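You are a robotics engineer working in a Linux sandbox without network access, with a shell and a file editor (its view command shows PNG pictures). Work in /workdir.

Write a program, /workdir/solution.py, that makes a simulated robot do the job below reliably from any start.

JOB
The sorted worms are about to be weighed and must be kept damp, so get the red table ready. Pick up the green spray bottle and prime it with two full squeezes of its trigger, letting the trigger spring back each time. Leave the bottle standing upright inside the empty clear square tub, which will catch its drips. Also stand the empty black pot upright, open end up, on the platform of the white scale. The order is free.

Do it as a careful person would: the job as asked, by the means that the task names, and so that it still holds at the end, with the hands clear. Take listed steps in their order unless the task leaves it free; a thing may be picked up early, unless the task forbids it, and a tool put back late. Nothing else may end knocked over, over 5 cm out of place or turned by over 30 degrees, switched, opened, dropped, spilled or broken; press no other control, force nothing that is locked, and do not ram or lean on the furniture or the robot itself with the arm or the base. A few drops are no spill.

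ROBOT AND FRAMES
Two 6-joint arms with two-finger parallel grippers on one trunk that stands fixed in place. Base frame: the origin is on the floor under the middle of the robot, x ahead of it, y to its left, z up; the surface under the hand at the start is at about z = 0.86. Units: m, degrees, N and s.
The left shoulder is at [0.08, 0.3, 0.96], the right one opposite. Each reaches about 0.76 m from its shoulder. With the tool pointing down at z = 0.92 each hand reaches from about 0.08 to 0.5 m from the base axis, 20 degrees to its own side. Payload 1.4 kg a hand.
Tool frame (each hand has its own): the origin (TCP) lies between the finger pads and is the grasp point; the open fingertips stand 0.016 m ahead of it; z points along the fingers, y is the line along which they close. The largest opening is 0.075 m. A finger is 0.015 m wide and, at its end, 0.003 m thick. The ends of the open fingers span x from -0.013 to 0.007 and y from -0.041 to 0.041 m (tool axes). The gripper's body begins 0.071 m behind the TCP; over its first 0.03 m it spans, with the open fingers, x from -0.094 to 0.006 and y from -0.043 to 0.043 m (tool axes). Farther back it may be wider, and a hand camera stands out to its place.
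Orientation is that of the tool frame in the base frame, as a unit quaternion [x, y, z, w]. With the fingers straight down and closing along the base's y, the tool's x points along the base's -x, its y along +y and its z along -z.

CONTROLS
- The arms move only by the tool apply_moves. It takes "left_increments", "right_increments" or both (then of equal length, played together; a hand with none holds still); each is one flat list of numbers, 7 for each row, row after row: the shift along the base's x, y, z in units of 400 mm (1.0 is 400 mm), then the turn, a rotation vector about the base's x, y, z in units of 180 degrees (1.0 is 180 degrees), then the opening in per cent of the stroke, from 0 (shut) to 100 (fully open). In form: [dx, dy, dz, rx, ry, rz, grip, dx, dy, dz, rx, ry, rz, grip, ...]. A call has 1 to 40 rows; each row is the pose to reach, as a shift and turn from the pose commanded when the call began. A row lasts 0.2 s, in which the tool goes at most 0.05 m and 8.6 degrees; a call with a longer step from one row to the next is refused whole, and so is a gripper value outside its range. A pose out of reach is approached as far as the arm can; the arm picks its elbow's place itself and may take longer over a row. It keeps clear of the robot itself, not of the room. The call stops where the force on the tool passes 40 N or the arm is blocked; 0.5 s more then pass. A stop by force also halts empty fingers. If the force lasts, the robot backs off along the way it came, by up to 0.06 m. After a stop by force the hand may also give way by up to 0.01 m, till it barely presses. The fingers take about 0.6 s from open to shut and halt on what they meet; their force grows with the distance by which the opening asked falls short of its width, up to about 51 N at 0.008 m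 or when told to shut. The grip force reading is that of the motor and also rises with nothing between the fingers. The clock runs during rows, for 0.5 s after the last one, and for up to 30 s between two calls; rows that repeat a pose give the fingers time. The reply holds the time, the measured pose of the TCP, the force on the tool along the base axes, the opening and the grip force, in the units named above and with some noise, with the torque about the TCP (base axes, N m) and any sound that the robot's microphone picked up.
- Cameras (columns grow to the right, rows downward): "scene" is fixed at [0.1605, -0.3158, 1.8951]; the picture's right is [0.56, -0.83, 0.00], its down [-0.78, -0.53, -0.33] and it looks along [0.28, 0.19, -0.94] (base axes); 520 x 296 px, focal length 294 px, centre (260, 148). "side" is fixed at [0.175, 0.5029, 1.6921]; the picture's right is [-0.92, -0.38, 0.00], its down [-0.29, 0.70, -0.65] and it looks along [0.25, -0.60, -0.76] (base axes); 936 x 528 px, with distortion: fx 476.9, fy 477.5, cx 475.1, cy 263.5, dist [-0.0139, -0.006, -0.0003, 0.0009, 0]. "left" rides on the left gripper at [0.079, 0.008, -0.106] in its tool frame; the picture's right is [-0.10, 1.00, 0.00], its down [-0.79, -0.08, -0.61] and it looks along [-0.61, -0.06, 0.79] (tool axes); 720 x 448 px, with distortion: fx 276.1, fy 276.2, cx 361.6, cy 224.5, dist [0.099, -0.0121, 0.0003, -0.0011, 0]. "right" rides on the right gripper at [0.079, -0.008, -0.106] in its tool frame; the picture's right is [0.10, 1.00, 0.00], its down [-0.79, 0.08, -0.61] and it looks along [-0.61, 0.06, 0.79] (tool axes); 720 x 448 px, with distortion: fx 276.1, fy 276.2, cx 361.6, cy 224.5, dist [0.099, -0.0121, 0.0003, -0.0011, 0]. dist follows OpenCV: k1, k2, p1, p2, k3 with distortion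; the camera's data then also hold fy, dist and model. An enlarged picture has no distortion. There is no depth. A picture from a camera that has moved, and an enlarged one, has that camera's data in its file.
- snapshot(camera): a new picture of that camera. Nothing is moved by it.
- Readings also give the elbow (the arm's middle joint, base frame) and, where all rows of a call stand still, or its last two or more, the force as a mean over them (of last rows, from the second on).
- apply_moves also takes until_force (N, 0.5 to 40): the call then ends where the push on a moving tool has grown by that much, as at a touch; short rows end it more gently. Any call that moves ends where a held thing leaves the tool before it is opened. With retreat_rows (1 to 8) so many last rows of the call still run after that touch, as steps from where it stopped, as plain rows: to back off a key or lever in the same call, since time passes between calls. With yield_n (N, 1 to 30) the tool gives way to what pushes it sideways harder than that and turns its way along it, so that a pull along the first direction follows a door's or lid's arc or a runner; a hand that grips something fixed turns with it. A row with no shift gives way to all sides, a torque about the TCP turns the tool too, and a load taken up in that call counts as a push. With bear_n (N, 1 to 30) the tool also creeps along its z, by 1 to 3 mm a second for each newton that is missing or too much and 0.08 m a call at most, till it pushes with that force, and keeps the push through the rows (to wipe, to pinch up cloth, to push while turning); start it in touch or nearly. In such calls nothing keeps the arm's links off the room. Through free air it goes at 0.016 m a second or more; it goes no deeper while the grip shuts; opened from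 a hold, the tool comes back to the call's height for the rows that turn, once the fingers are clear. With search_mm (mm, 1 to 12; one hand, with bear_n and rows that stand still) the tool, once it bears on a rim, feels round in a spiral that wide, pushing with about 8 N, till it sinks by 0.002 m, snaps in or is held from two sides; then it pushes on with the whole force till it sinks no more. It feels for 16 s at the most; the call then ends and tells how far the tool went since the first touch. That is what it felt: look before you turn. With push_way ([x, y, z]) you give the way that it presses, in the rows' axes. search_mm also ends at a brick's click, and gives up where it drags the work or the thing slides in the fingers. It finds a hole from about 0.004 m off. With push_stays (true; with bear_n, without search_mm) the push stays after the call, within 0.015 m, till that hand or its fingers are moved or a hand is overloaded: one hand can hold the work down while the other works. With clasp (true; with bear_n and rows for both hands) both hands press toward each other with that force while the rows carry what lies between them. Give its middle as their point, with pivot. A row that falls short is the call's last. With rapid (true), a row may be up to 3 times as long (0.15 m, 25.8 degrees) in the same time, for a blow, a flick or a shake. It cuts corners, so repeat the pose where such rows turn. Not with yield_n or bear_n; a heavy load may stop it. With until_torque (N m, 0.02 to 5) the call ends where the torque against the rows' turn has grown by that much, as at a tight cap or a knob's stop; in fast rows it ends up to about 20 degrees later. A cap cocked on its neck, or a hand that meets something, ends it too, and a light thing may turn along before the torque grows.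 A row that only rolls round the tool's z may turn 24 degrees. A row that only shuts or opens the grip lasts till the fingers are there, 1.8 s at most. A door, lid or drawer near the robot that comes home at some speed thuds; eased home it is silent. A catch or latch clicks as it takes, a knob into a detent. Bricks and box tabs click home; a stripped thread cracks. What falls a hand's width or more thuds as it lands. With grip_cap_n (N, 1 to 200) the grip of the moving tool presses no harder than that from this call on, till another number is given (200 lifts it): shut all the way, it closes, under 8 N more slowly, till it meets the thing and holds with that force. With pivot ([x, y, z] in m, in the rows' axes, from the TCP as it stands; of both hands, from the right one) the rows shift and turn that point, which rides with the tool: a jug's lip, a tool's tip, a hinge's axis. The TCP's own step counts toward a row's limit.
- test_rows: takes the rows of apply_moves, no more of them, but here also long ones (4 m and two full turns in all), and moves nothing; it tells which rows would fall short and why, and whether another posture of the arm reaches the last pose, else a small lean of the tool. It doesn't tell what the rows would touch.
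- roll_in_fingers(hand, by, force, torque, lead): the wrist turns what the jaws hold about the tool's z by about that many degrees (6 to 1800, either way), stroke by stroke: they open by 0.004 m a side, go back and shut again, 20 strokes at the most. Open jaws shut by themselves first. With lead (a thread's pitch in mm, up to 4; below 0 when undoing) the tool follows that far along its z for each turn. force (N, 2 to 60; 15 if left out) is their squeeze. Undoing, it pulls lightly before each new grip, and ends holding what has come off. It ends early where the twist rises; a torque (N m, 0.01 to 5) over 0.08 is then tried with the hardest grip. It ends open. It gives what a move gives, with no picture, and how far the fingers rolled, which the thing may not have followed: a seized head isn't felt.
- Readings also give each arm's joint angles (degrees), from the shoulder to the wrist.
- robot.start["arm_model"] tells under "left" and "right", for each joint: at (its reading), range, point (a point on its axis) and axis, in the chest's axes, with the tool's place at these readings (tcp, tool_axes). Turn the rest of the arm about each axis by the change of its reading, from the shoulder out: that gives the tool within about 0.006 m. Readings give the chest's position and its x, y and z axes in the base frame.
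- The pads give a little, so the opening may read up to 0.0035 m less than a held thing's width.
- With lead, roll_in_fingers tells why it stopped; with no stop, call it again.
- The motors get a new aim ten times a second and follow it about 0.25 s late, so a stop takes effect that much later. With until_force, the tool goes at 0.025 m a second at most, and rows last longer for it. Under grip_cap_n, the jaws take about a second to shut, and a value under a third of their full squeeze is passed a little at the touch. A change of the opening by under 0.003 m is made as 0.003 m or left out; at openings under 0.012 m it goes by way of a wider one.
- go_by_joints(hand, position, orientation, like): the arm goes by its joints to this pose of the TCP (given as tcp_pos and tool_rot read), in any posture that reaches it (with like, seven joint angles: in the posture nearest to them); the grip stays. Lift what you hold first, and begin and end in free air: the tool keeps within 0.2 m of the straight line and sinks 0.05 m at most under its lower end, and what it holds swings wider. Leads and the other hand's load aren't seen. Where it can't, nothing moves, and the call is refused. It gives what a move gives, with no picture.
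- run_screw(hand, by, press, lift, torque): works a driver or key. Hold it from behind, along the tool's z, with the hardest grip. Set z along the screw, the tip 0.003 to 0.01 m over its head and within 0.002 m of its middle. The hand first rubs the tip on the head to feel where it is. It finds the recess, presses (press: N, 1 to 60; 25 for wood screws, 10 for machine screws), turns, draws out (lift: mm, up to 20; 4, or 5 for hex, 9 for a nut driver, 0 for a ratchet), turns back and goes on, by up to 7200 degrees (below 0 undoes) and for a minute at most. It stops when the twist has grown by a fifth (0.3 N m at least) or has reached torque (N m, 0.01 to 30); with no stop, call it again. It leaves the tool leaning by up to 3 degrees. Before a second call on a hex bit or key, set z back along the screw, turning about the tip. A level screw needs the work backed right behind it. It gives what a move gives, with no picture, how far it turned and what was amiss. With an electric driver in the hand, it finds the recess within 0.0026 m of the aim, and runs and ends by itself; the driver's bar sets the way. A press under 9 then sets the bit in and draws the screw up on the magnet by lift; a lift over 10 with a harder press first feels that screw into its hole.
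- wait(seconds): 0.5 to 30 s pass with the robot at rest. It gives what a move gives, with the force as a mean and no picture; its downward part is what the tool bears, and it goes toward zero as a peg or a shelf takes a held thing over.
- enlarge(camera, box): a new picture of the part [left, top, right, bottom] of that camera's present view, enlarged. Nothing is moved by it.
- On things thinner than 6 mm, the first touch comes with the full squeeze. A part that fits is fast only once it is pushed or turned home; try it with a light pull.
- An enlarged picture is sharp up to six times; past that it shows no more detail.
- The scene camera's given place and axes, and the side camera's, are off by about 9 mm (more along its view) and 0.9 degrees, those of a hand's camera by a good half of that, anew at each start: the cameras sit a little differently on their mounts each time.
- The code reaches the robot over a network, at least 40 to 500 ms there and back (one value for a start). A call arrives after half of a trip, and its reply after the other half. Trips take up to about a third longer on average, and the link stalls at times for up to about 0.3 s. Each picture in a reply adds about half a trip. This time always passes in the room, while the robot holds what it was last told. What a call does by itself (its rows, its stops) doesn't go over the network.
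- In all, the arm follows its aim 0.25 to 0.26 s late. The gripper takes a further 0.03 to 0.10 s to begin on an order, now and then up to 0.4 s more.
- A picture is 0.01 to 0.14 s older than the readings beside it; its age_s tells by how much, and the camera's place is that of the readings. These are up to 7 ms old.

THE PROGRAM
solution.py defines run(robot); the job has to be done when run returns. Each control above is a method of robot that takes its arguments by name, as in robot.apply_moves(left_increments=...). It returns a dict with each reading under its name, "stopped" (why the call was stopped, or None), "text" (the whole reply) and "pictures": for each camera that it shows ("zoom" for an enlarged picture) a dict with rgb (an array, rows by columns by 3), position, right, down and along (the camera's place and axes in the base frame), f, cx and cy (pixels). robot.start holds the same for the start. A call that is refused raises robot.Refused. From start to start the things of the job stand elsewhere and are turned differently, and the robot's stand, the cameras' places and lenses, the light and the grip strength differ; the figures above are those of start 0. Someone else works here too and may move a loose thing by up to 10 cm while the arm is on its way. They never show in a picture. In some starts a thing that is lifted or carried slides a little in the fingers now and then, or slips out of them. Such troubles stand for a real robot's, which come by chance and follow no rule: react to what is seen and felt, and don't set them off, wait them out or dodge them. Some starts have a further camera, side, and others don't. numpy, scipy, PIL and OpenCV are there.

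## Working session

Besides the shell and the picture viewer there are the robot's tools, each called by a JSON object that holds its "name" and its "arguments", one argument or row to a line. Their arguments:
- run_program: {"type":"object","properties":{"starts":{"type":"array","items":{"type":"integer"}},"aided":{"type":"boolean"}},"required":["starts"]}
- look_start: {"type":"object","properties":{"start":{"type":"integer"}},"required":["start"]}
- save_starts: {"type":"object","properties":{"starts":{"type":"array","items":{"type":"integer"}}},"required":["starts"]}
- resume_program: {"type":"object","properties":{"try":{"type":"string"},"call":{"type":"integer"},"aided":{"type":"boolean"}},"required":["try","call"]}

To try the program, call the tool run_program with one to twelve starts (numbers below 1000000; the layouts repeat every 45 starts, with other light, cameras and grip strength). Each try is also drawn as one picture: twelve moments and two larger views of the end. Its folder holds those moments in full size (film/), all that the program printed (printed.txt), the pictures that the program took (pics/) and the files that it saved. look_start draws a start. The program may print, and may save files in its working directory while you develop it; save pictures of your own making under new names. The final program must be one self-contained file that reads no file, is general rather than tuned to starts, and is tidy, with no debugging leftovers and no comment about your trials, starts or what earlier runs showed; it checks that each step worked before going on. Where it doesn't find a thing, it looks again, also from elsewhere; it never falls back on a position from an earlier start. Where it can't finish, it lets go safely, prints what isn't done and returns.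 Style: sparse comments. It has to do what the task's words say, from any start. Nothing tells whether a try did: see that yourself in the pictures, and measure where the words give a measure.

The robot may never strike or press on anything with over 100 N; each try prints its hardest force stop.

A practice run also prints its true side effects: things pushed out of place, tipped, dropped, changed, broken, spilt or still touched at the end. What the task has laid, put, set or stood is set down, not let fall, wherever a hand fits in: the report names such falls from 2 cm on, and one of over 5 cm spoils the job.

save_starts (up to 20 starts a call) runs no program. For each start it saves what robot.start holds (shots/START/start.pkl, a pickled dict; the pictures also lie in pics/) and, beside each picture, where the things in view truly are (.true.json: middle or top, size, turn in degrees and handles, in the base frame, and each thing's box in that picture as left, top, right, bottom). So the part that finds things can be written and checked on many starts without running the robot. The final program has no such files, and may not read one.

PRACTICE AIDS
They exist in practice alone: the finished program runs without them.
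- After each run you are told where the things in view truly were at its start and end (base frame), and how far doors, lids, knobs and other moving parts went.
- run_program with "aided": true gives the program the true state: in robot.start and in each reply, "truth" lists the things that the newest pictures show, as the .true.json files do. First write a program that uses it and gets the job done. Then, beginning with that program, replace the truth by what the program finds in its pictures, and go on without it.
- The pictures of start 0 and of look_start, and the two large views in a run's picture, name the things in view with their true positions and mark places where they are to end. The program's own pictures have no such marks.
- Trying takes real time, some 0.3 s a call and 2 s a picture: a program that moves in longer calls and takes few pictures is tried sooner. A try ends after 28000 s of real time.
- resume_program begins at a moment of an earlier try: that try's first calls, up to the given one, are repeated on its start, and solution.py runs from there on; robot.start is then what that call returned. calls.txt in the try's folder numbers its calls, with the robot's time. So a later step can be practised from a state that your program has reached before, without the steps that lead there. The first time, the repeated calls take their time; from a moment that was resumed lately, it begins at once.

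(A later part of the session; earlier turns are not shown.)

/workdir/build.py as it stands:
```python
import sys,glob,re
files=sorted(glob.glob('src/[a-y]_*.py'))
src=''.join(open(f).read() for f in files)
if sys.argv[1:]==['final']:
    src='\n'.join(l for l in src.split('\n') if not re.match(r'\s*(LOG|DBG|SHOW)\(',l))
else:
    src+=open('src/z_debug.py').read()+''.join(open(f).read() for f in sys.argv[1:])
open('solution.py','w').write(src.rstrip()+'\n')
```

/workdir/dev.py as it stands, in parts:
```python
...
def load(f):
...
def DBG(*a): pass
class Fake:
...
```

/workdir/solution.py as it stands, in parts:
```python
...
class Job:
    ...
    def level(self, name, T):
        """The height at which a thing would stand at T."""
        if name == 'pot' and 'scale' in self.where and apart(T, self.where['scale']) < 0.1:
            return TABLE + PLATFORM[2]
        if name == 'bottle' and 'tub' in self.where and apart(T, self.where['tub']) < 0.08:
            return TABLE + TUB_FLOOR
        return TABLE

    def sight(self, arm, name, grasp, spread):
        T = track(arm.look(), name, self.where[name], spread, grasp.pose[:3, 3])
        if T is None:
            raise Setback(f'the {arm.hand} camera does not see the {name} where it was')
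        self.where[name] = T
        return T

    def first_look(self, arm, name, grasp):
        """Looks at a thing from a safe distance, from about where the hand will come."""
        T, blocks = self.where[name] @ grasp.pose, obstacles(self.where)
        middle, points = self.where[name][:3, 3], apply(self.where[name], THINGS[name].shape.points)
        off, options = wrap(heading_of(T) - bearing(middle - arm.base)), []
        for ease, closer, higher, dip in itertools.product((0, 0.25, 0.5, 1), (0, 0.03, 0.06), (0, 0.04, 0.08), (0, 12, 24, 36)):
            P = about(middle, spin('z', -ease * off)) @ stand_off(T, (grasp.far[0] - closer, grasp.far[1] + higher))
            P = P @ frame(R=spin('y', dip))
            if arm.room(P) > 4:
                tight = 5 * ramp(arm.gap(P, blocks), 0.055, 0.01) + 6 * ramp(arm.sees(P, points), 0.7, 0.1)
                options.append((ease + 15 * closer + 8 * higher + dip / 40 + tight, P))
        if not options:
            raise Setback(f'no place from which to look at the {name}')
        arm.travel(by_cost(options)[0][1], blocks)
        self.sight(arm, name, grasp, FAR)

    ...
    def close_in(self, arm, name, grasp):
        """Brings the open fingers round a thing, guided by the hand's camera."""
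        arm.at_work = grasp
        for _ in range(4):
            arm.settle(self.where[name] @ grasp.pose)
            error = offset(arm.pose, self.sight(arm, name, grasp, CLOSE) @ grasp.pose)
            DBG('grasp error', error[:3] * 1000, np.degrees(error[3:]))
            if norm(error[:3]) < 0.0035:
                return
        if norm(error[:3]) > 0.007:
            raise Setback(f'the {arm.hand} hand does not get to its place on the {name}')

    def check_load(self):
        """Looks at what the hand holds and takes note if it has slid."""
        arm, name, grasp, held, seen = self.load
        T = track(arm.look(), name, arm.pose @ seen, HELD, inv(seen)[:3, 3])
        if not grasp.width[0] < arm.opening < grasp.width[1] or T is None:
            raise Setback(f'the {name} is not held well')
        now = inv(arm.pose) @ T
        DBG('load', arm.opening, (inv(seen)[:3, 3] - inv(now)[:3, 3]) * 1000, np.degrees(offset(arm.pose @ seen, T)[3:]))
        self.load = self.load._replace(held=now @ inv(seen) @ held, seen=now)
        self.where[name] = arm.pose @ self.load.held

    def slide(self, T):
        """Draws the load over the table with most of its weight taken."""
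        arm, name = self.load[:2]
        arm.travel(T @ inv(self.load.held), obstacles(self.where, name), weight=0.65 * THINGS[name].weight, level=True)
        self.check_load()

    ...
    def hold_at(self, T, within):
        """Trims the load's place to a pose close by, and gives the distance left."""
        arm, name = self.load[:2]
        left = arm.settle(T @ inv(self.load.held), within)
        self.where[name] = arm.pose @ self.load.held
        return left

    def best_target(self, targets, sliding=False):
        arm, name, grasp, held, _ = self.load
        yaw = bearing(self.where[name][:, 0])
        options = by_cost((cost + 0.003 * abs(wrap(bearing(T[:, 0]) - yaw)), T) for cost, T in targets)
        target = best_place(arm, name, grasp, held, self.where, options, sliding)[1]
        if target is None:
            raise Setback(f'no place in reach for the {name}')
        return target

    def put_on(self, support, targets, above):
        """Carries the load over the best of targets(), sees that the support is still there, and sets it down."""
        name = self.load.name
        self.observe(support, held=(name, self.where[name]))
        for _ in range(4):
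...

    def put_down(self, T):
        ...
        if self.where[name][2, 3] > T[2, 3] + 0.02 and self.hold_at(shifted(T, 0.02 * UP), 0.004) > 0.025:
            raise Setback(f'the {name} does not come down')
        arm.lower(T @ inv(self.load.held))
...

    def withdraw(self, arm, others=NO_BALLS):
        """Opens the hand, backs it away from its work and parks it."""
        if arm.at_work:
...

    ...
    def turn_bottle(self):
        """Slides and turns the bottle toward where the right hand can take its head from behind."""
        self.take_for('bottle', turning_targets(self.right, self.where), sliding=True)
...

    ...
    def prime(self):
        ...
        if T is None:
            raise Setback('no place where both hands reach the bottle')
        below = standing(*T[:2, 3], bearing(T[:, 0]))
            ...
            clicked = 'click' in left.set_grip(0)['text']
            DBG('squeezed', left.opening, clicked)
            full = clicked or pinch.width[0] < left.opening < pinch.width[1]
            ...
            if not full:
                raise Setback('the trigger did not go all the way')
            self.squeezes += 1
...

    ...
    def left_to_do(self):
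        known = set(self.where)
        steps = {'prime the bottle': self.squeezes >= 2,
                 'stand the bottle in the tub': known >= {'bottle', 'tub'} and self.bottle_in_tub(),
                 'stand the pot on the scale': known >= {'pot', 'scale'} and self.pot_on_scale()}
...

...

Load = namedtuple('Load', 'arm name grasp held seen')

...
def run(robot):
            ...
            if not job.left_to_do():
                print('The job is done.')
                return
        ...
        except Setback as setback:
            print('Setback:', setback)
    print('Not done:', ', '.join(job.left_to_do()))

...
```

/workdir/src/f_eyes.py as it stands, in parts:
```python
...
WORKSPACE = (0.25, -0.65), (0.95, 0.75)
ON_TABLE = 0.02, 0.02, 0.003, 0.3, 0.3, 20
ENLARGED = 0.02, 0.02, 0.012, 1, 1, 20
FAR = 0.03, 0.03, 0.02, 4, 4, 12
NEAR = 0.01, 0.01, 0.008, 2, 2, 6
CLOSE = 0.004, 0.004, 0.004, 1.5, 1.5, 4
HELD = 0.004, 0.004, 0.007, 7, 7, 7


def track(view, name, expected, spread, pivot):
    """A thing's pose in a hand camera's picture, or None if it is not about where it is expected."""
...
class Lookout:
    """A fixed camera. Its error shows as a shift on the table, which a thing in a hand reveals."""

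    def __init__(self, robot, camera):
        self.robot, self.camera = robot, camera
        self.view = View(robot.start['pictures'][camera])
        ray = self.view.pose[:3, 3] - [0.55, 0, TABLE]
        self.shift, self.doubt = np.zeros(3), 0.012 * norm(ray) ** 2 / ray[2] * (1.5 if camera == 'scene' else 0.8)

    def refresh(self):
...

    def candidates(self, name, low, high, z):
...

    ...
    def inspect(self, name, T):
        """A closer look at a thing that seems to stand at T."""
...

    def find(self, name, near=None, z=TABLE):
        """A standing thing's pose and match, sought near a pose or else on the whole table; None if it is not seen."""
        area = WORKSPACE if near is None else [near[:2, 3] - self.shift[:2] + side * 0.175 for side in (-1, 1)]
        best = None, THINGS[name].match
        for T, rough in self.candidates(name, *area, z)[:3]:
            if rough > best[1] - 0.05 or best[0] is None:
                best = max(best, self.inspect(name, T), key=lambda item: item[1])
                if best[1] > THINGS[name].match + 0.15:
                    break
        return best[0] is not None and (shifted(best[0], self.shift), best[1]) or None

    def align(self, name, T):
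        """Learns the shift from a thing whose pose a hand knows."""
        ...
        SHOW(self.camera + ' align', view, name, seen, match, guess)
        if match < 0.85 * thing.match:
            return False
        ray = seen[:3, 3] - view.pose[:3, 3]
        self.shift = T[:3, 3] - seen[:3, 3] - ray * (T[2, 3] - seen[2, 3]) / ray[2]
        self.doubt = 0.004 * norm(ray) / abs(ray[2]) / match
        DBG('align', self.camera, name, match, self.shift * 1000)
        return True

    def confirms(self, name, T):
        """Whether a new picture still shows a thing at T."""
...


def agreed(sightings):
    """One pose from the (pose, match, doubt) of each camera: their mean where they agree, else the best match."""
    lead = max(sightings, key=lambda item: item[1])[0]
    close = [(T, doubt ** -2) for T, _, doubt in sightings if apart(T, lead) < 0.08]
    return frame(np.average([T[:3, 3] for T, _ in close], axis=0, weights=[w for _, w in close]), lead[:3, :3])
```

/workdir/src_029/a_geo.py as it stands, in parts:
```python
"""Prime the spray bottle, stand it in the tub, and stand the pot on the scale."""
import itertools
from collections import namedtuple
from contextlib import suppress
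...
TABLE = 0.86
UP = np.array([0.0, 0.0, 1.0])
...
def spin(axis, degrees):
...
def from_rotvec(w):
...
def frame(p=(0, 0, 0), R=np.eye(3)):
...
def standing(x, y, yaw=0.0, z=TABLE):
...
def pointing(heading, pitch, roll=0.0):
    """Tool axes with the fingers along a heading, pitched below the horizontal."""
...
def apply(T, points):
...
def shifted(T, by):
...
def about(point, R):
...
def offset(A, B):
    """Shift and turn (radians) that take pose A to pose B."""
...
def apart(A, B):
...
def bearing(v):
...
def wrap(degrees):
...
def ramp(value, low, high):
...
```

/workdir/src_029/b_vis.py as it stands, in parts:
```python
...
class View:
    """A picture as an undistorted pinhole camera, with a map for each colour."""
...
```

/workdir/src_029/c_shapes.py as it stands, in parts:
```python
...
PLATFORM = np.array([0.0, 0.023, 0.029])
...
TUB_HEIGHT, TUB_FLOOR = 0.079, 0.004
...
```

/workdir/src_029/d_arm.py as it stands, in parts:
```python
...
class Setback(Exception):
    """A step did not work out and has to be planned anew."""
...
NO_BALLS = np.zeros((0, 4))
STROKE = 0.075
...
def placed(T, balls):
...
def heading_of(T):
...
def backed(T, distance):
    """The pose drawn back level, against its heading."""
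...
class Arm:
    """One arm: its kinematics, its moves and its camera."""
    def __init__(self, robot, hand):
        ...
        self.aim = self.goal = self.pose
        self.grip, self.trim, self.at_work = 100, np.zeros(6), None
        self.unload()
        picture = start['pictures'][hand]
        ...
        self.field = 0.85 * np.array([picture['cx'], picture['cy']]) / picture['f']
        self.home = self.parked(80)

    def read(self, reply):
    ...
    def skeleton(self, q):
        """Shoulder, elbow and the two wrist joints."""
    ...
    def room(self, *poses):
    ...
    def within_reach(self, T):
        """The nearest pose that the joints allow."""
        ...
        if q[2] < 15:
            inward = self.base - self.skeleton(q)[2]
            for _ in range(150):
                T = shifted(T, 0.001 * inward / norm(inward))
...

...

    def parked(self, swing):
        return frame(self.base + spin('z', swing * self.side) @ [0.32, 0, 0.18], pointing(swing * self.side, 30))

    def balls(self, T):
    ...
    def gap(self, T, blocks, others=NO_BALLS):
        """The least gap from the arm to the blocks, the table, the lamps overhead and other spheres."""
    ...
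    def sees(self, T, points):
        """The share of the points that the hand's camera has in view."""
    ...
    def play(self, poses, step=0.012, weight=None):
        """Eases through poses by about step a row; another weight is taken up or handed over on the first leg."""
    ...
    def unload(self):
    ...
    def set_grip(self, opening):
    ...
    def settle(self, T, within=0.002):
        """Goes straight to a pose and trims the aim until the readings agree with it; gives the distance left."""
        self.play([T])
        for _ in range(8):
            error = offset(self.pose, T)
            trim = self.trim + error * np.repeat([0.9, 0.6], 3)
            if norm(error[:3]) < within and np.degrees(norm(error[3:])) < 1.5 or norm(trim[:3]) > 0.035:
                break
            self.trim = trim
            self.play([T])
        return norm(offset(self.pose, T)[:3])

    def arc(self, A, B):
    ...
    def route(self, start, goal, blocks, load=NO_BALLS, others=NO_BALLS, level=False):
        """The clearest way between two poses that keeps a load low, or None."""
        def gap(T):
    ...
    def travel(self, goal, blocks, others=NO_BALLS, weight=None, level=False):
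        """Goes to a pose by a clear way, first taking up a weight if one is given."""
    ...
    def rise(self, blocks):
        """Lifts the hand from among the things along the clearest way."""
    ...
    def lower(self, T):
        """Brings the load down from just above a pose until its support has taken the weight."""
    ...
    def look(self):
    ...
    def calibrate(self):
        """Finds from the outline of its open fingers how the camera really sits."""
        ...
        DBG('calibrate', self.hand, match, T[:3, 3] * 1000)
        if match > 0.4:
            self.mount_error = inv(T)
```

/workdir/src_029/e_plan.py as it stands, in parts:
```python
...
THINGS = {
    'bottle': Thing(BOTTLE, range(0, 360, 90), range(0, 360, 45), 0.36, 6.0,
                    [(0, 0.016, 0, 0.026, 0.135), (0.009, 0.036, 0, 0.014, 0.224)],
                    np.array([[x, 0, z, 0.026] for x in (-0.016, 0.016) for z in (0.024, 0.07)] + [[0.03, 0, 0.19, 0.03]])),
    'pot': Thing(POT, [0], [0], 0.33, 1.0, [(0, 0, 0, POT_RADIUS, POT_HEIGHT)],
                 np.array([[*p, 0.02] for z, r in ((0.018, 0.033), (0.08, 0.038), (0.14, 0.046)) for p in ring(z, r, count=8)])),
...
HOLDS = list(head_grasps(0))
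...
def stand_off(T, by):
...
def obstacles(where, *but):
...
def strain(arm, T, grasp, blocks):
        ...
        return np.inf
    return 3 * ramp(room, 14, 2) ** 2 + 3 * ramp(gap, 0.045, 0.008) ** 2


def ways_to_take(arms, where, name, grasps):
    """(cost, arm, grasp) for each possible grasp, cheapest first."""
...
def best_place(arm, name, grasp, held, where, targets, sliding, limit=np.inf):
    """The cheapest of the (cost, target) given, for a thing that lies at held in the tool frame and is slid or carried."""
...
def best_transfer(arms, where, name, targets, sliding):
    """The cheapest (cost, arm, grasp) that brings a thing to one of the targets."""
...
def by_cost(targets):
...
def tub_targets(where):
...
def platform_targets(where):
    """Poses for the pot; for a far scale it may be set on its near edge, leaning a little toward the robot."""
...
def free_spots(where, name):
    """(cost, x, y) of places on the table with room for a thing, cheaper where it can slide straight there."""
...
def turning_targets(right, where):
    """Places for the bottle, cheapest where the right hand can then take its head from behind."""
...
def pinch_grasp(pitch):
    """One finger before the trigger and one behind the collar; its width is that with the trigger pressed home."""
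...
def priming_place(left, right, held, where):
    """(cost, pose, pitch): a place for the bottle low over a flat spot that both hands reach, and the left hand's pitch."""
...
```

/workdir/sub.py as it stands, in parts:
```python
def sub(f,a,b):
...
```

```bash
cd /workdir && python3 - <<'EOF'
from sub import sub
# --- arm
sub('d_arm.py','''        self.play([T])
        for _ in range(8):
            error = offset(self.pose, T)
            trim = self.trim + error * np.repeat([0.9, 0.6], 3)
            if norm(error[:3]) < within and np.degrees(norm(error[3:])) < 1.5 or norm(trim[:3]) > 0.035:
                break
            self.trim = trim
            self.play([T])
        return norm(offset(self.pose, T)[:3])
''','''        goal = self.within_reach(T)
        self.play([goal])
        for _ in range(8):
            error = offset(self.pose, goal)
            trim = self.trim + error * np.repeat([0.9, 0.6], 3)
            if norm(error[:3]) < within and np.degrees(norm(error[3:])) < 1.5 or norm(trim[:3]) > 0.035:
                break
            self.trim = trim
            self.play([goal])
        return norm(offset(self.pose, T)[:3])
''')
sub('d_arm.py','''            inward = self.base - self.skeleton(q)[2]
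''','''            inward = (self.base - self.skeleton(q)[2]) * [1, 1, 0.3]
''')
sub('d_arm.py','''        self.grip, self.trim, self.at_work = 100, np.zeros(6), None
''','''        self.grip, self.trim, self.at_work, self.misses, self.calibrated = 100, np.zeros(6), None, [], False
''')
sub('d_arm.py','''        if match > 0.4:
            self.mount_error = inv(T)
''','''        self.mount_error, self.calibrated = inv(T) if match > 0.4 else np.eye(4), True
''')
sub('d_arm.py','''    def parked(self, swing):
        return frame(self.base + spin('z', swing * self.side) @ [0.32, 0, 0.18], pointing(swing * self.side, 30))
''','''    def stance(self, swing, height, pitch):
        return frame(self.base + spin('z', swing * self.side) @ [0.32, 0, height], pointing(swing * self.side, pitch))
''')
sub('d_arm.py','self.home = self.parked(80)','self.home = self.stance(80, 0.18, 30)')
# --- planner
sub('e_plan.py','''    return 3 * ramp(room, 14, 2) ** 2 + 3 * ramp(gap, 0.045, 0.008) ** 2
''','''    missed = sum(apart(T, miss) < 0.03 and norm(offset(T, miss)[3:]) < 0.25 for miss in arm.misses)
    return 3 * ramp(room, 14, 2) ** 2 + 3 * ramp(gap, 0.045, 0.008) ** 2 + 1.5 * missed
''')
# --- eyes
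sub('f_eyes.py','''ON_TABLE = 0.02, 0.02, 0.003, 0.3, 0.3, 20
ENLARGED = 0.02, 0.02, 0.012, 1, 1, 20
''','''''')
sub('f_eyes.py','''    """A fixed camera. Its error shows as a shift on the table, which a thing in a hand reveals."""

    def __init__(self, robot, camera):
        self.robot, self.camera = robot, camera
        self.view = View(robot.start['pictures'][camera])
        ray = self.view.pose[:3, 3] - [0.55, 0, TABLE]
        self.shift, self.doubt = np.zeros(3), 0.012 * norm(ray) ** 2 / ray[2] * (1.5 if camera == 'scene' else 0.8)
''','''    """A camera that overlooks the table. Its error shows as a shift, which a thing at a hand reveals."""

    def __init__(self, robot, camera):
        self.robot, self.camera, self.shift = robot, camera, np.zeros(3)
        self.view = View(robot.start['pictures'][camera])
        self.doubt, lean = {'scene': (0.024, 1), 'side': (0.015, 1)}.get(camera, (0.04, 5))
        self.on_table, self.in_detail = (0.02, 0.02, 0.003, lean - 0.7, lean - 0.7, 20), (0.02, 0.02, 0.012, lean, lean, 20)
''')
s=open('src/f_eyes.py').read().replace('ON_TABLE','self.on_table').replace('ENLARGED','self.in_detail'); open('src/f_eyes.py','w').write(s)
sub('f_eyes.py','''        """A standing thing's pose and match, sought near a pose or else on the whole table; None if it is not seen."""
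        area = WORKSPACE if near is None else [near[:2, 3] - self.shift[:2] + side * 0.175 for side in (-1, 1)]
        best = None, THINGS[name].match
        for T, rough in self.candidates(name, *area, z)[:3]:
            if rough > best[1] - 0.05 or best[0] is None:
                best = max(best, self.inspect(name, T), key=lambda item: item[1])
                if best[1] > THINGS[name].match + 0.15:
                    break
        return best[0] is not None and (shifted(best[0], self.shift), best[1]) or None
''','''        """A sighting of a standing thing, sought near a pose or else on the whole table; None if it is not seen."""
        area = WORKSPACE if near is None else [near[:2, 3] - self.shift[:2] + side * 0.175 for side in (-1, 1)]
        best = Sighting(None, THINGS[name].match, self)
        for T, rough in self.candidates(name, *area, z)[:3]:
            if rough > best.match - 0.05 or best.pose is None:
                best = max(best, Sighting(*self.inspect(name, T), self), key=lambda sighting: sighting.match)
                if best.match > THINGS[name].match + 0.15:
                    break
        return None if best.pose is None else best
''')
sub('f_eyes.py','''        if match < 0.85 * thing.match:
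            return False
        ray = seen[:3, 3] - view.pose[:3, 3]
        self.shift = T[:3, 3] - seen[:3, 3] - ray * (T[2, 3] - seen[2, 3]) / ray[2]
        self.doubt = 0.004 * norm(ray) / abs(ray[2]) / match
        DBG('align', self.camera, name, match, self.shift * 1000)
        return True
''','''        if match > 0.85 * thing.match:
            ray = seen[:3, 3] - view.pose[:3, 3]
            self.shift = T[:3, 3] - seen[:3, 3] - ray * (T[2, 3] - seen[2, 3]) / ray[2]
            self.doubt = 0.004 * norm(ray) / abs(ray[2]) / match
            DBG('align', self.camera, name, match, self.shift * 1000)
''')
sub('f_eyes.py','''    """One pose from the (pose, match, doubt) of each camera: their mean where they agree, else the best match."""
    lead = max(sightings, key=lambda item: item[1])[0]
    close = [(T, doubt ** -2) for T, _, doubt in sightings if apart(T, lead) < 0.08]
    return frame(np.average([T[:3, 3] for T, _ in close], axis=0, weights=[w for _, w in close]), lead[:3, :3])
''','''    """One pose from the sightings of a thing: their mean where they agree, else the best match."""
    poses = [shifted(pose, lookout.shift) for pose, _, lookout in sightings]
    lead = poses[np.argmax([sighting.match for sighting in sightings])]
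    weights = [(apart(T, lead) < 0.08) / sighting.lookout.doubt ** 2 for T, sighting in zip(poses, sightings)]
    return frame(np.average([T[:3, 3] for T in poses], axis=0, weights=weights), lead[:3, :3])
''')
sub('f_eyes.py','''HELD = 0.004, 0.004, 0.007, 7, 7, 7
''','''HELD = 0.004, 0.004, 0.007, 7, 7, 7
Sighting = namedtuple('Sighting', 'pose match lookout')
''')
EOF
cat > src/g_job.py <<'EOF'

# ---------------------------------------------------------------- the job

# held: the thing's true place in the tool frame; seen: the place that the hand's camera gives it.
Load = namedtuple('Load', 'arm name grasp held seen')


class Job:
    def __init__(self, robot):
        self.robot = robot
        self.left, self.right = self.arms = Arm(robot, 'left'), Arm(robot, 'right')
        self.lookouts = [Lookout(robot, camera) for camera in ('scene', 'side') if camera in robot.start['pictures']]
        self.where, self.sightings, self.lost, self.squeezes, self.load = {}, {}, set(THINGS), 0, None
        for name, thing in THINGS.items():
            rough = [Sighting(*found, lookout) for lookout in self.lookouts
                     for found in lookout.candidates(name, *WORKSPACE, TABLE)[:1] if found[1] > thing.match]
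            if rough:
                self.where[name] = agreed(rough)

    def observe(self, *names, anchor=None, lookouts=None):
        """Finds things anew, in agreement with an anchor thing whose place a hand knows; gives those not seen."""
        found = {name: [] for name in names}
        for lookout in lookouts or self.lookouts:
            lookout.refresh()
            if anchor:
                lookout.align(anchor, self.where[anchor] if self.load else self.upright(anchor))
            for name in names:
                last = self.where.get(name)
                sighting = last is not None and lookout.find(name, last, self.level(name, last)) or lookout.find(name)
                found[name] += [sighting] if sighting else []
        self.sightings.update({name: found[name] for name in names if found[name]})
        self.where.update({name: agreed(sightings) for name, sightings in self.sightings.items()})
        DBG('observe', self.where, {k: len(v) for k, v in found.items()})
        return {name for name in names if not found[name]}

    def survey(self):
        """Finds all things; what the fixed cameras miss is sought with the hands' cameras."""
        self.lost = self.observe(*THINGS)
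        for name, support in (('bottle', 'tub'), ('pot', 'scale')):
            if name not in self.lost and self.level(name, self.where[name]) > TABLE:
                self.lost.discard(support)
        for arm in self.arms:
            for swing in (-35, -5, 25):
                if self.lost:
                    arm.travel(arm.stance(swing, 0.16, 72), obstacles(self.where))
                    self.lost = self.observe(*self.lost, lookouts=[Lookout(self.robot, arm.hand)])
            self.park(arm)

    def level(self, name, T):
        """The height at which a thing would stand at T."""
        if name == 'pot' and 'scale' in self.where and apart(T, self.where['scale']) < 0.1:
            return TABLE + PLATFORM[2]
        if name == 'bottle' and 'tub' in self.where and apart(T, self.where['tub']) < 0.08:
            return TABLE + TUB_FLOOR
        return TABLE

    def upright(self, name):
        """A standing thing's pose without the lean that a hand's camera gives it."""
        T = self.where[name]
        return standing(*apply(T, 0.16 * UP)[:2], bearing(T[:, 0]), self.level(name, T))

    def sight(self, arm, name, grasp, spread):
        T = track(arm.look(), name, self.where[name], spread, grasp.pose[:3, 3])
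        if T is None:
            raise Setback(f'the {arm.hand} camera does not see the {name} where it was')
        self.sightings.pop(name, None)
        self.where[name] = T
        return T

    def first_look(self, arm, name, grasp):
        """Looks at a thing from a safe distance, from about where the hand will come."""
        T, blocks = self.where[name] @ grasp.pose, obstacles(self.where)
        middle, points = self.where[name][:3, 3], apply(self.where[name], THINGS[name].shape.points)
        off, options = wrap(heading_of(T) - bearing(middle - arm.base)), []
        for ease, closer, higher, dip in itertools.product((0, 0.25, 0.5, 1), (-0.03, 0, 0.03, 0.06), (0, 0.04, 0.08), (0, 12, 24, 36)):
            P = about(middle, spin('z', -ease * off)) @ stand_off(T, (grasp.far[0] - closer, grasp.far[1] + higher))
            P = P @ frame(R=spin('y', dip))
            if arm.room(P) > 4:
                tight = 5 * ramp(arm.gap(P, blocks), 0.055, 0.01) + 6 * ramp(arm.sees(P, points), 0.9, 0.1)
                options.append((ease + 15 * abs(closer) + 8 * higher + dip / 40 + tight, P))
        if not options:
            raise Setback(f'no place from which to look at the {name}')
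        arm.travel(by_cost(options)[0][1], blocks)
        self.sight(arm, name, grasp, FAR)
        self.observe(anchor=name)

    def approach(self, name, choose):
        """Brings a hand before a thing, in the way that choose gives as (cost, arm, grasp)."""
        arm = None
        for _ in range(4):
            looker, (_, arm, grasp) = arm, choose()
            if arm is not None and arm is looker:
                break
            if looker:
                self.park(looker)
            if arm is None:
                raise Setback(f'no grasp of the {name} is in reach')
            self.first_look(arm, name, grasp)
        DBG('take', name, arm.hand, grasp)
        arm.grip = 100 * grasp.opening / STROKE
        arm.travel(stand_off(self.where[name] @ grasp.pose, grasp.near), obstacles(self.where))
        for _ in range(3):
            near = stand_off(self.sight(arm, name, grasp, NEAR) @ grasp.pose, grasp.near)
            strayed = norm(offset(arm.pose, near)[:3])
            arm.settle(near, 0.003)
            if strayed < 0.02:
                break
        return arm, grasp

    def close_in(self, arm, name, grasp):
        """Brings the open fingers round a thing, guided by the hand's camera."""
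        arm.at_work = grasp
        for _ in range(4):
            arm.settle(self.where[name] @ grasp.pose)
            error = offset(arm.pose, self.sight(arm, name, grasp, CLOSE) @ grasp.pose)
            DBG('grasp error', error[:3] * 1000, np.degrees(error[3:]))
            if norm(error[:3]) < 0.0035:
                return
        if norm(error[:3]) > 0.007:
            raise Setback(f'the {arm.hand} hand does not get to its place on the {name}')

    def take(self, name, choose):
        arm, grasp = self.approach(name, choose)
        arm.misses.append(self.where[name] @ grasp.pose)
        self.close_in(arm, name, grasp)
        seen = self.where[name]
        upright = about(arm.pose[:3, 3], from_rotvec(np.cross(seen[:3, 2], UP))) @ seen
        upright = standing(*upright[:2, 3], bearing(upright[:, 0]), self.level(name, seen))
        self.load = Load(arm, name, grasp, inv(arm.pose) @ upright, inv(arm.pose) @ seen)
        arm.set_grip(0)
        DBG('shut', arm.opening)
        self.check_load()
        arm.load = placed(self.load.held, THINGS[name].balls)
        arm.misses.pop()

    def check_load(self):
        """Looks at what the hand holds and takes note if it has slid."""
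        arm, name, grasp, held, seen = self.load
        if arm.opening < grasp.width[0]:
            arm.unload()
            raise Setback(f'the {name} is not in the hand')
        T = track(arm.look(), name, arm.pose @ seen, HELD, inv(seen)[:3, 3])
        if arm.opening > grasp.width[1] or T is None:
            raise Setback(f'the {name} is not held well')
        now = inv(arm.pose) @ T
        DBG('load', arm.opening, (inv(seen)[:3, 3] - inv(now)[:3, 3]) * 1000, np.degrees(offset(arm.pose @ seen, T)[3:]))
        self.load = self.load._replace(held=now @ inv(seen) @ held, seen=now)
        self.where[name] = arm.pose @ self.load.held

    def slide(self, T):
        """Draws the load over the table with most of its weight taken."""
        arm, name = self.load[:2]
        arm.travel(T @ inv(self.load.held), obstacles(self.where, name), weight=0.65 * THINGS[name].weight, level=True)
        self.check_load()

    def carry(self, T):
        arm, name = self.load[:2]
        arm.travel(T @ inv(self.load.held), obstacles(self.where, name), weight=THINGS[name].weight)
        self.where[name] = arm.pose @ self.load.held

    def hold_at(self, T, within):
        """Trims the load's place to a pose close by, and gives the distance left."""
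        arm, name = self.load[:2]
        left = arm.settle(T @ inv(self.load.held), within)
        self.where[name] = arm.pose @ self.load.held
        return left

    def best_target(self, targets, sliding=False):
        arm, name, grasp, held, _ = self.load
        yaw = bearing(self.where[name][:, 0])
        options = by_cost((cost + 0.003 * abs(wrap(bearing(T[:, 0]) - yaw)), T) for cost, T in targets)
        target = best_place(arm, name, grasp, held, self.where, options, sliding)[1]
        if target is None:
            arm.misses.append(arm.pose)
            raise Setback(f'no place in reach for the {name}')
        return target

    def put_on(self, support, targets, above):
        """Carries the load over the best of targets(), sees that the support is still there, and sets it down."""
        name = self.load.name
        self.observe(support, anchor=name)
        for _ in range(4):
            target = self.best_target(targets())
            self.carry(shifted(target, above * UP))
            self.check_load()
            if name == 'bottle' and any(lookout.confirms(support, self.where[support]) for lookout in self.lookouts):
                break
            self.observe(support, anchor=name)
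            hovering, target = target, self.best_target(targets())
            if apart(hovering, target) < 0.035:
                break
        self.hold_at(shifted(target, above * UP), 0.006)
        self.put_down(target)

    def put_down(self, T):
        arm, name = self.load[:2]
        if self.where[name][2, 3] > T[2, 3] + 0.02 and self.hold_at(shifted(T, 0.02 * UP), 0.004) > 0.025:
            raise Setback(f'the {name} does not come down')
        arm.lower(T @ inv(self.load.held))
        self.where[name], self.load = T, None
        self.withdraw(arm)

    def park(self, arm, others=NO_BALLS):
        if arm.goal is not arm.home:
            if not arm.calibrated or arm.route(arm.goal, arm.home, obstacles(self.where), others=others) is None:
                arm.rise(obstacles(self.where))
            arm.travel(arm.home, obstacles(self.where), others)
        if not arm.calibrated:
            arm.calibrate()

    def withdraw(self, arm, others=NO_BALLS):
        """Opens the hand, backs it away from its work and parks it."""
        if arm.at_work:
            grasp, arm.at_work = arm.at_work, None
            arm.set_grip(grasp.opening)
            arm.unload()
            DBG('let go', offset(arm.goal, arm.pose)[:3] * 1000)
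            arm.play([stand_off(arm.goal, np.multiply(grasp.near, 1.2))])
        arm.grip = 100
        self.park(arm, others)

    def free_hands(self):
        """Parks both hands; what is held is set down first, where it is or on a free spot."""
        if self.load and not len(self.load.arm.load):
            self.load = None
        holder = self.load and self.load.arm
        for arm in self.arms:
            if arm is not holder:
                self.withdraw(arm, holder.balls(holder.pose) if holder else NO_BALLS)
        if holder:
            name = self.load.name
            T = self.where[name] = holder.pose @ self.load.held
            target = standing(*T[:2, 3], bearing(T[:, 0]), self.level(name, T))
            if T[2, 3] > target[2, 3] + 0.015:
                spots = by_cost(free_spots(self.where, name))[:40]
                with suppress(Setback):
                    target = self.best_target([(cost, standing(x, y, yaw)) for cost, x, y in spots for yaw in range(0, 360, 15)])
                self.carry(shifted(target, 0.03 * UP))
            self.put_down(target)

    def turn_bottle(self):
        """Slides and turns the bottle toward where the right hand can take its head from behind."""
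        self.take('bottle', lambda: best_transfer(self.arms, self.where, 'bottle', turning_targets(self.right, self.where), True))
        self.observe('scale', 'tub', anchor='bottle')
        target = self.best_target(turning_targets(self.right, self.where), sliding=True)
        self.slide(target)
        self.put_down(target)

    def prime(self):
        """Holds the bottle up with the right hand and works its trigger with the left."""
        left, right = self.arms
        self.observe('scale', 'tub', anchor='bottle')
        _, T, pitch = priming_place(left, right, self.load.held, self.where)
        if T is None:
            raise Setback('no place where both hands reach the bottle')
        below = standing(*T[:2, 3], bearing(T[:, 0]))
        if right.route(right.goal, below @ inv(self.load.held), obstacles(self.where, 'bottle'), right.load, level=True):
            self.slide(below)
        self.carry(T)
        self.check_load()
        self.hold_at(T, 0.006)
        pinch, others = pinch_grasp(pitch), right.balls(right.pose)
        left.travel(stand_off(self.where['bottle'] @ pinch.pose, pinch.far), obstacles(self.where), others)
        left.settle(backed(self.sight(left, 'bottle', pinch, FAR) @ pinch.pose, 0.045), 0.003)
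        self.sight(left, 'bottle', pinch, NEAR)
        while self.squeezes < 2:
            self.close_in(left, 'bottle', pinch)
            clicked = 'click' in left.set_grip(0)['text']
            DBG('squeezed', left.opening, clicked)
            full = clicked or pinch.width[0] < left.opening < pinch.width[1]
            self.squeezes += full
            left.set_grip(STROKE)
            if not full:
                raise Setback('the trigger did not go all the way')
        self.withdraw(left, others)
        self.check_load()

    def best_hold(self):
        return (ways_to_take([self.right], self.where, 'bottle', HOLDS) + [(np.inf, None, None)])[0]

    def tend_bottle(self):
        if self.best_hold()[0] > 2.5:
            self.turn_bottle()
            return
        self.take('bottle', self.best_hold)
        if self.squeezes < 2:
            self.prime()
        self.put_on('tub', lambda: tub_targets(self.where), TUB_HEIGHT + 0.025)

    def tend_pot(self):
        self.take('pot', lambda: best_transfer(self.arms, self.where, 'pot', platform_targets(self.where), False))
        self.carry(shifted(self.where['pot'], 0.025 * UP))
        self.check_load()
        self.put_on('scale', lambda: platform_targets(self.where), 0.03)

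    def left_to_do(self):
        """(words, action) of each step that is not done; the action is None where its things were not found."""
        bottle, pot = (not self.lost & pair for pair in ({'bottle', 'tub'}, {'pot', 'scale'}))
        in_tub = bottle and self.level('bottle', self.where['bottle']) > TABLE
        on_scale = pot and (abs(apply(inv(self.where['scale']), self.where['pot'][:3, 3]) - PLATFORM)[:2] < [0.052, 0.022]).all()
        steps = [(self.squeezes >= 2, 'prime the bottle', self.tend_bottle if bottle else None),
                 (in_tub, 'stand the bottle in the tub', self.tend_bottle if bottle else None),
                 (on_scale, 'stand the pot on the scale', self.tend_pot if pot else None)]
        return [(words, action) for done, words, action in steps if not done]


def run(robot):
    job, tries = Job(robot), Counter()
    for _ in range(30):
        try:
            job.free_hands()
            job.survey()
            action = next((action for _, action in job.left_to_do() if action and tries[action] < 12), None)
            if action is None:
                break
            tries[action] += 1
            action()
        except Setback as setback:
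            print('Setback:', setback)
    with suppress(Setback):
        job.free_hands()
    if job.lost:
        print('Not found:', ', '.join(sorted(job.lost)))
    undone = [words for words, _ in job.left_to_do()]
    print('Not done: ' + ', '.join(undone) if undone else 'The job is done.')
EOF
sed -i 's/from collections import namedtuple/from collections import Counter, namedtuple/' src/a_geo.py
cat > /tmp/t.py <<'EOF'
from dev import *
r=Fake(0); L=Arm(r,'left'); print(L.base)
for sw in(-35,-5,25):
    for h,p in((.16,72),(.16,60),(.12,72),(.2,60),(.1,80)):
        T=L.stance(sw,h,p); print(sw,h,p,round(L.room(T)),T[2,3].round(2),round(L.gap(T,[]),3))
EOF
cp /tmp/t.py t0.py; python3 t0.py
```

```text
[0.0599 0.2999 0.96  ]
-35 0.16 72 -5 1.12 0.106
-35 0.16 60 12 1.12 0.108
-35 0.12 72 6 1.08 0.107
-35 0.2 60 0 1.16 0.107
-35 0.1 80 1 1.06 0.106
-5 0.16 72 -5 1.12 0.089
-5 0.16 60 12 1.12 0.108
-5 0.12 72 6 1.08 0.107
-5 0.2 60 0 1.16 0.107
-5 0.1 80 1 1.06 0.106
25 0.16 72 -5 1.12 0.106
25 0.16 60 12 1.12 0.108
25 0.12 72 6 1.08 0.107
25 0.2 60 0 1.16 0.107
25 0.1 80 1 1.06 0.106
```

```bash
cd /workdir && sed -i 's/arm.stance(swing, 0.16, 72)/arm.stance(swing, 0.17, 60)/' src/g_job.py && python3 build.py && python3 -m pyflakes solution.py 2>/dev/null | head
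```

```text
(no output)
```

{"name": "run_program", "arguments": {
  "starts": [15,3,8,13,23,30,37,40,9,6],
  "aided": true
}}

```text
start 15: the program ran to its end; ended at 330 s after 279 calls; force stops 0; side effects: none; picture: runs/030_start15/film.png
truly, at the start (base frame, m): water mister middle [0.696, -0.17, 0.972], turned -67.0 degrees; water mister trigger middle [0.684, -0.142, 1.04], turned to -0.0 degrees (shut 0.0, open 20.0); weigh tub top [0.534, -0.274, 0.864], turned -92.0 degrees; black pot middle [0.484, 0.312, 0.936], turned 21.0 degrees; scale platform top [0.571, 0.023, 0.889], turned 0.0 degrees; clear weighing tub middle [0.534, -0.274, 0.899], turned -92.0 degrees; scale power key middle [0.49, -0.069, 0.882], slid to -0.0 (shut 0.0, open 0.002); scale middle [0.571, 0.0, 0.875], turned 0.0 degrees; tare key middle [0.652, -0.069, 0.882], slid to -0.0 (shut 0.0, open 0.002)
truly, at the end (base frame, m): water mister middle [0.696, -0.17, 0.972], turned -67.0 degrees; water mister trigger middle [0.684, -0.142, 1.04], turned to -0.0 degrees (shut 0.0, open 20.0); weigh tub top [0.534, -0.274, 0.864], turned -92.0 degrees; black pot middle [0.578, 0.021, 0.966], turned -33.0 degrees
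truly, parts that move: water mister trigger turns from 0 (shut) to 20 (open) degrees: -0 at the start, -0 to -0 on the way, -0 at the end; scale power key slides from 0 (shut) to 2 (open) mm: -0 at the start, -0 to -0 on the way, -0 at the end; tare key slides from 0 (shut) to 2 (open) mm: -0 at the start, -0 to -0 on the way, -0 at the end
Not done: prime the bottle, stand the bottle in the tub

start 3: the program ran to its end; ended at 337 s after 250 calls; force stops 0; side effects: none; picture: runs/030_start3/film.png
truly, at the start (base frame, m): water mister middle [0.744, -0.107, 0.972], turned 8.0 degrees; water mister trigger middle [0.713, -0.111, 1.04], turned to -0.0 degrees (shut 0.0, open 20.0); weigh tub top [0.462, -0.33, 0.864], turned -96.0 degrees; black pot middle [0.383, 0.167, 0.936], turned 9.0 degrees; scale platform top [0.652, 0.076, 0.889], turned 98.0 degrees; clear weighing tub middle [0.462, -0.33, 0.899], turned -96.0 degrees
truly, at the end (base frame, m): water mister middle [0.471, -0.332, 0.976], turned -140.0 degrees; water mister trigger middle [0.494, -0.312, 1.044], turned to -0.0 degrees (shut 0.0, open 20.0); black pot middle [0.65, 0.082, 0.966], turned -23.0 degrees; scale platform top [0.652, 0.076, 0.889], turned 98.0 degrees
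truly, parts that move: water mister trigger turns from 0 (shut) to 20 (open) degrees: -0 at the start, -0 to 20 on the way, -0 at the end; scale power key slides from 0 (shut) to 2 (open) mm: -0 at the start, -0 to -0 on the way, -0 at the end; tare key slides from 0 (shut) to 2 (open) mm: -0 at the start, -0 to -0 on the way, -0 at the end; small lamp turns from -30 (shut) to 30 (open) degrees: 0 at the start, 0 to 0 on the way, 0 at the end; small lamp knob turns from 0 (shut) to 90 (open) degrees: 90 at the start, 90 to 90 on the way, 90 at the end
The job is done.

start 8: the program ran to its end; ended at 269 s after 204 calls; force stops 0; side effects: none; picture: runs/030_start8/film.png
truly, at the start (base frame, m): water mister middle [0.816, -0.102, 0.972], turned 152.0 degrees; water mister trigger middle [0.843, -0.116, 1.04], turned to -0.0 degrees (shut 0.0, open 20.0); weigh tub top [0.555, -0.378, 0.864], turned 115.0 degrees; black pot middle [0.583, 0.282, 0.936], turned -131.0 degrees; scale platform top [0.553, -0.055, 0.889], turned -123.0 degrees; tare key middle [0.432, -0.072, 0.882], slid to -0.0 (shut 0.0, open 0.002); clear weighing tub middle [0.555, -0.378, 0.899], turned 115.0 degrees; scale power key middle [0.521, 0.064, 0.882], slid to -0.0 (shut 0.0, open 0.002); scale middle [0.533, -0.042, 0.875], turned -123.0 degrees
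truly, at the end (base frame, m): water mister middle [0.565, -0.389, 0.976], turned -150.0 degrees; water mister trigger middle [0.592, -0.374, 1.044], turned to -0.0 degrees (shut 0.0, open 20.0); weigh tub top [0.556, -0.378, 0.864], turned 115.0 degrees; black pot middle [0.552, -0.067, 0.966], turned 170.0 degrees
truly, parts that move: water mister trigger turns from 0 (shut) to 20 (open) degrees: -0 at the start, -0 to 20 on the way, -0 at the end; tare key slides from 0 (shut) to 2 (open) mm: -0 at the start, -0 to -0 on the way, -0 at the end; scale power key slides from 0 (shut) to 2 (open) mm: -0 at the start, -0 to -0 on the way, -0 at the end; small lamp turns from -30 (shut) to 30 (open) degrees: 0 at the start, 0 to 0 on the way, 0 at the end; small lamp knob turns from 0 (shut) to 90 (open) degrees: 90 at the start, 90 to 90 on the way, 90 at the end
The job is done.

start 13: the program ran to its end; ended at 324 s after 238 calls; force stops 0; side effects: none; picture: runs/030_start13/film.png
truly, at the start (base frame, m): water mister middle [0.674, -0.111, 0.972], turned 20.0 degrees; water mister trigger middle [0.645, -0.121, 1.04], turned to -0.0 degrees (shut 0.0, open 20.0); weigh tub top [0.476, -0.274, 0.864], turned 80.0 degrees; black pot middle [0.589, 0.328, 0.936], turned 27.0 degrees; scale platform top [0.537, 0.112, 0.889], turned 8.0 degrees; clear weighing tub middle [0.476, -0.274, 0.899], turned 80.0 degrees; scale middle [0.541, 0.089, 0.875], turned 8.0 degrees; scale power key middle [0.47, 0.01, 0.882], slid to -0.0 (shut 0.0, open 0.002); tare key middle [0.63, 0.032, 0.882], slid to -0.0 (shut 0.0, open 0.002)
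truly, at the end (base frame, m): water mister middle [0.48, -0.3, 0.976], turned -142.0 degrees; water mister trigger middle [0.504, -0.281, 1.044], turned to -0.0 degrees (shut 0.0, open 20.0); weigh tub top [0.476, -0.274, 0.864], turned 80.0 degrees; black pot middle [0.535, 0.105, 0.966], turned -9.0 degrees; scale platform top [0.537, 0.112, 0.889], turned 8.0 degrees
truly, parts that move: water mister trigger turns from 0 (shut) to 20 (open) degrees: -0 at the start, -0 to 20 on the way, -0 at the end; scale power key slides from 0 (shut) to 2 (open) mm: -0 at the start, -0 to -0 on the way, -0 at the end; tare key slides from 0 (shut) to 2 (open) mm: -0 at the start, -0 to -0 on the way, -0 at the end; small lamp turns from -30 (shut) to 30 (open) degrees: 0 at the start, 0 to 0 on the way, 0 at the end; big lamp turns from -30 (shut) to 30 (open) degrees: -0 at the start, -0 to -0 on the way, -0 at the end
The job is done.

start 23: the program ran to its end; ended at 336 s after 248 calls; force stops 0; side effects: none; picture: runs/030_start23/film.png
truly, at the start (base frame, m): water mister middle [0.701, -0.066, 0.972], turned 26.0 degrees; water mister trigger middle [0.674, -0.079, 1.04], turned to -0.0 degrees (shut 0.0, open 20.0); weigh tub top [0.491, -0.31, 0.864], turned 57.0 degrees; black pot middle [0.563, 0.388, 0.936], turned 52.0 degrees; scale platform top [0.697, 0.138, 0.889], turned 103.0 degrees; clear weighing tub middle [0.491, -0.31, 0.899], turned 57.0 degrees
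truly, at the end (base frame, m): water mister middle [0.5, -0.298, 0.976], turned -129.0 degrees; water mister trigger middle [0.52, -0.274, 1.044], turned to -0.0 degrees (shut 0.0, open 20.0); black pot middle [0.703, 0.136, 0.966], turned -4.0 degrees; scale platform top [0.697, 0.138, 0.889], turned 103.0 degrees
truly, parts that move: water mister trigger turns from 0 (shut) to 20 (open) degrees: -0 at the start, -0 to 20 on the way, -0 at the end; scale power key slides from 0 (shut) to 2 (open) mm: -0 at the start, -0 to -0 on the way, -0 at the end; small lamp turns from -30 (shut) to 30 (open) degrees: 0 at the start, 0 to 0 on the way, 0 at the end; tare key slides from 0 (shut) to 2 (open) mm: -0 at the start, -0 to -0 on the way, -0 at the end
The job is done.

start 30: the program ran to its end; ended at 292 s after 209 calls; force stops 0; side effects: none; picture: runs/030_start30/film.png
truly, at the start (base frame, m): water mister middle [0.703, -0.164, 0.972], turned -9.0 degrees; water mister trigger middle [0.672, -0.159, 1.04], turned to -0.0 degrees (shut 0.0, open 20.0); weigh tub top [0.502, -0.342, 0.864], turned 119.0 degrees; black pot middle [0.397, 0.256, 0.936], turned 176.0 degrees; scale platform top [0.474, -0.001, 0.889], turned 33.0 degrees; clear weighing tub middle [0.502, -0.342, 0.899], turned 119.0 degrees; scale middle [0.487, -0.021, 0.875], turned 33.0 degrees; scale power key middle [0.457, -0.122, 0.882], slid to -0.0 (shut 0.0, open 0.002)
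truly, at the end (base frame, m): water mister middle [0.505, -0.34, 0.976], turned -139.0 degrees; water mister trigger middle [0.528, -0.319, 1.044], turned to -0.0 degrees (shut 0.0, open 20.0); weigh tub top [0.502, -0.342, 0.864], turned 119.0 degrees; black pot middle [0.472, -0.016, 0.966], turned 138.0 degrees; scale platform top [0.474, -0.001, 0.889], turned 33.0 degrees
truly, parts that move: water mister trigger turns from 0 (shut) to 20 (open) degrees: -0 at the start, -0 to 20 on the way, -0 at the end; scale power key slides from 0 (shut) to 2 (open) mm: -0 at the start, -0 to -0 on the way, -0 at the end; tare key slides from 0 (shut) to 2 (open) mm: -0 at the start, -0 to -0 on the way, -0 at the end; small lamp turns from -30 (shut) to 30 (open) degrees: 0 at the start, 0 to 0 on the way, 0 at the end; big lamp turns from -30 (shut) to 30 (open) degrees: -0 at the start, -0 to -0 on the way, -0 at the end; small lamp knob turns from 0 (shut) to 90 (open) degrees: 90 at the start, 90 to 90 on the way, 90 at the end
The job is done.

start 37: the program ran to its end; ended at 1033 s after 652 calls; force stops 0; side effects: none; picture: runs/030_start37/film.png
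truly, at the start (base frame, m): water mister middle [0.717, -0.109, 0.972], turned 26.0 degrees; water mister trigger middle [0.69, -0.122, 1.04], turned to -0.0 degrees (shut 0.0, open 20.0); weigh tub top [0.51, -0.158, 0.864], turned 97.0 degrees; black pot middle [0.447, 0.321, 0.936], turned -153.0 degrees; scale platform top [0.767, 0.089, 0.889], turned 78.0 degrees; clear weighing tub middle [0.51, -0.158, 0.899], turned 97.0 degrees; scale middle [0.79, 0.084, 0.875], turned 78.0 degrees; tare key middle [0.874, 0.149, 0.882], slid to -0.0 (shut 0.0, open 0.002)
truly, at the end (base frame, m): water mister middle [0.654, -0.327, 0.972], turned 57.0 degrees; water mister trigger middle [0.637, -0.353, 1.04], turned to -0.0 degrees (shut 0.0, open 20.0); weigh tub top [0.51, -0.158, 0.864], turned 97.0 degrees; black pot middle [0.758, 0.088, 0.966], turned 160.0 degrees
truly, parts that move: water mister trigger turns from 0 (shut) to 20 (open) degrees: -0 at the start, -0 to -0 on the way, -0 at the end; tare key slides from 0 (shut) to 2 (open) mm: -0 at the start, -0 to -0 on the way, -0 at the end; scale power key slides from 0 (shut) to 2 (open) mm: -0 at the start, -0 to -0 on the way, -0 at the end; small lamp turns from -30 (shut) to 30 (open) degrees: 0 at the start, 0 to 0 on the way, 0 at the end
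Not done: prime the bottle, stand the bottle in the tub

start 40: the program ran to its end; ended at 420 s after 258 calls; force stops 0; side effects: none; picture: runs/030_start40/film.png
truly, at the start (base frame, m): water mister middle [0.799, -0.093, 0.972], turned 89.0 degrees; water mister trigger middle [0.798, -0.124, 1.04], turned to -0.0 degrees (shut 0.0, open 20.0); weigh tub top [0.549, -0.255, 0.864], turned -59.0 degrees; black pot middle [0.663, 0.349, 0.936], turned -13.0 degrees; scale platform top [0.504, 0.078, 0.889], turned 40.0 degrees; clear weighing tub middle [0.549, -0.255, 0.899], turned -59.0 degrees; scale middle [0.519, 0.059, 0.875], turned 40.0 degrees; scale power key middle [0.502, -0.045, 0.882], slid to -0.0 (shut 0.0, open 0.002); tare key middle [0.626, 0.059, 0.882], slid to -0.0 (shut 0.0, open 0.002)
truly, at the end (base frame, m): water mister middle [0.559, -0.254, 0.976], turned -131.0 degrees; water mister trigger middle [0.579, -0.23, 1.044], turned to -0.0 degrees (shut 0.0, open 20.0); weigh tub top [0.549, -0.255, 0.864], turned -59.0 degrees; black pot middle [0.512, 0.075, 0.966], turned -4.0 degrees; scale platform top [0.504, 0.078, 0.889], turned 40.0 degrees
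truly, parts that move: water mister trigger turns from 0 (shut) to 20 (open) degrees: -0 at the start, -0 to 20 on the way, -0 at the end; scale power key slides from 0 (shut) to 2 (open) mm: -0 at the start, -0 to -0 on the way, -0 at the end; tare key slides from 0 (shut) to 2 (open) mm: -0 at the start, -0 to -0 on the way, -0 at the end; big lamp turns from -30 (shut) to 30 (open) degrees: -0 at the start, -0 to -0 on the way, -0 at the end; small lamp turns from -30 (shut) to 30 (open) degrees: 0 at the start, 0 to 0 on the way, 0 at the end; big lamp knob turns from 0 (shut) to 90 (open) degrees: 90 at the start, 90 to 90 on the way, 90 at the end; small lamp knob turns from 0 (shut) to 90 (open) degrees: 90 at the start, 90 to 90 on the way, 90 at the end
The job is done.

start 9: the program ran to its end; ended at 296 s after 197 calls; force stops 0; side effects: none; picture: runs/030_start9/film.png
truly, at the start (base frame, m): water mister middle [0.7, 0.139, 0.972], turned -170.0 degrees; water mister trigger middle [0.731, 0.144, 1.04], turned to -0.0 degrees (shut 0.0, open 20.0); weigh tub top [0.377, -0.141, 0.864], turned 36.0 degrees; black pot middle [0.391, 0.546, 0.936], turned 175.0 degrees; scale platform top [0.621, 0.366, 0.889], turned 170.0 degrees; clear weighing tub middle [0.377, -0.141, 0.899], turned 36.0 degrees; tare key middle [0.557, 0.471, 0.882], slid to -0.0 (shut 0.0, open 0.002); scale middle [0.625, 0.389, 0.875], turned 170.0 degrees
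truly, at the end (base frame, m): water mister middle [0.367, -0.11, 0.976], turned -108.0 degrees; water mister trigger middle [0.376, -0.081, 1.044], turned to -0.0 degrees (shut 0.0, open 20.0); black pot middle [0.633, 0.369, 0.966], turned 147.0 degrees
truly, parts that move: water mister trigger turns from 0 (shut) to 20 (open) degrees: -0 at the start, -0 to 20 on the way, -0 at the end; tare key slides from 0 (shut) to 2 (open) mm: -0 at the start, -0 to -0 on the way, -0 at the end; small lamp turns from -30 (shut) to 30 (open) degrees: 0 at the start, 0 to 0 on the way, 0 at the end; scale power key slides from 0 (shut) to 2 (open) mm: -0 at the start, -0 to -0 on the way, -0 at the end
The job is done.

start 6: the program ran to its end; ended at 325 s after 200 calls; force stops 0; side effects: none; picture: runs/030_start6/film.png
truly, at the start (base frame, m): water mister middle [0.653, -0.07, 0.972], turned -39.0 degrees; water mister trigger middle [0.63, -0.05, 1.04], turned to -0.0 degrees (shut 0.0, open 20.0); weigh tub top [0.512, -0.291, 0.864], turned 109.0 degrees; black pot middle [0.443, 0.186, 0.936], turned 96.0 degrees; scale platform top [0.778, 0.149, 0.889], turned -99.0 degrees; clear weighing tub middle [0.512, -0.291, 0.899], turned 109.0 degrees; scale power key middle [0.699, 0.243, 0.882], slid to -0.0 (shut 0.0, open 0.002); tare key middle [0.674, 0.083, 0.882], slid to -0.0 (shut 0.0, open 0.002)
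truly, at the end (base frame, m): water mister middle [0.517, -0.278, 0.976], turned -127.0 degrees; black pot middle [0.794, 0.145, 0.966], turned 39.0 degrees
truly, parts that move: water mister trigger turns from 0 (shut) to 20 (open) degrees: -0 at the start, -0 to 20 on the way, -0 at the end; scale power key slides from 0 (shut) to 2 (open) mm: -0 at the start, -0 to -0 on the way, -0 at the end; tare key slides from 0 (shut) to 2 (open) mm: -0 at the start, -0 to -0 on the way, -0 at the end; small lamp turns from -30 (shut) to 30 (open) degrees: 0 at the start, 0 to 0 on the way, 0 at the end; small lamp knob turns from 0 (shut) to 90 (open) degrees: 90 at the start, 90 to 90 on the way, 90 at the end
The job is done.
```

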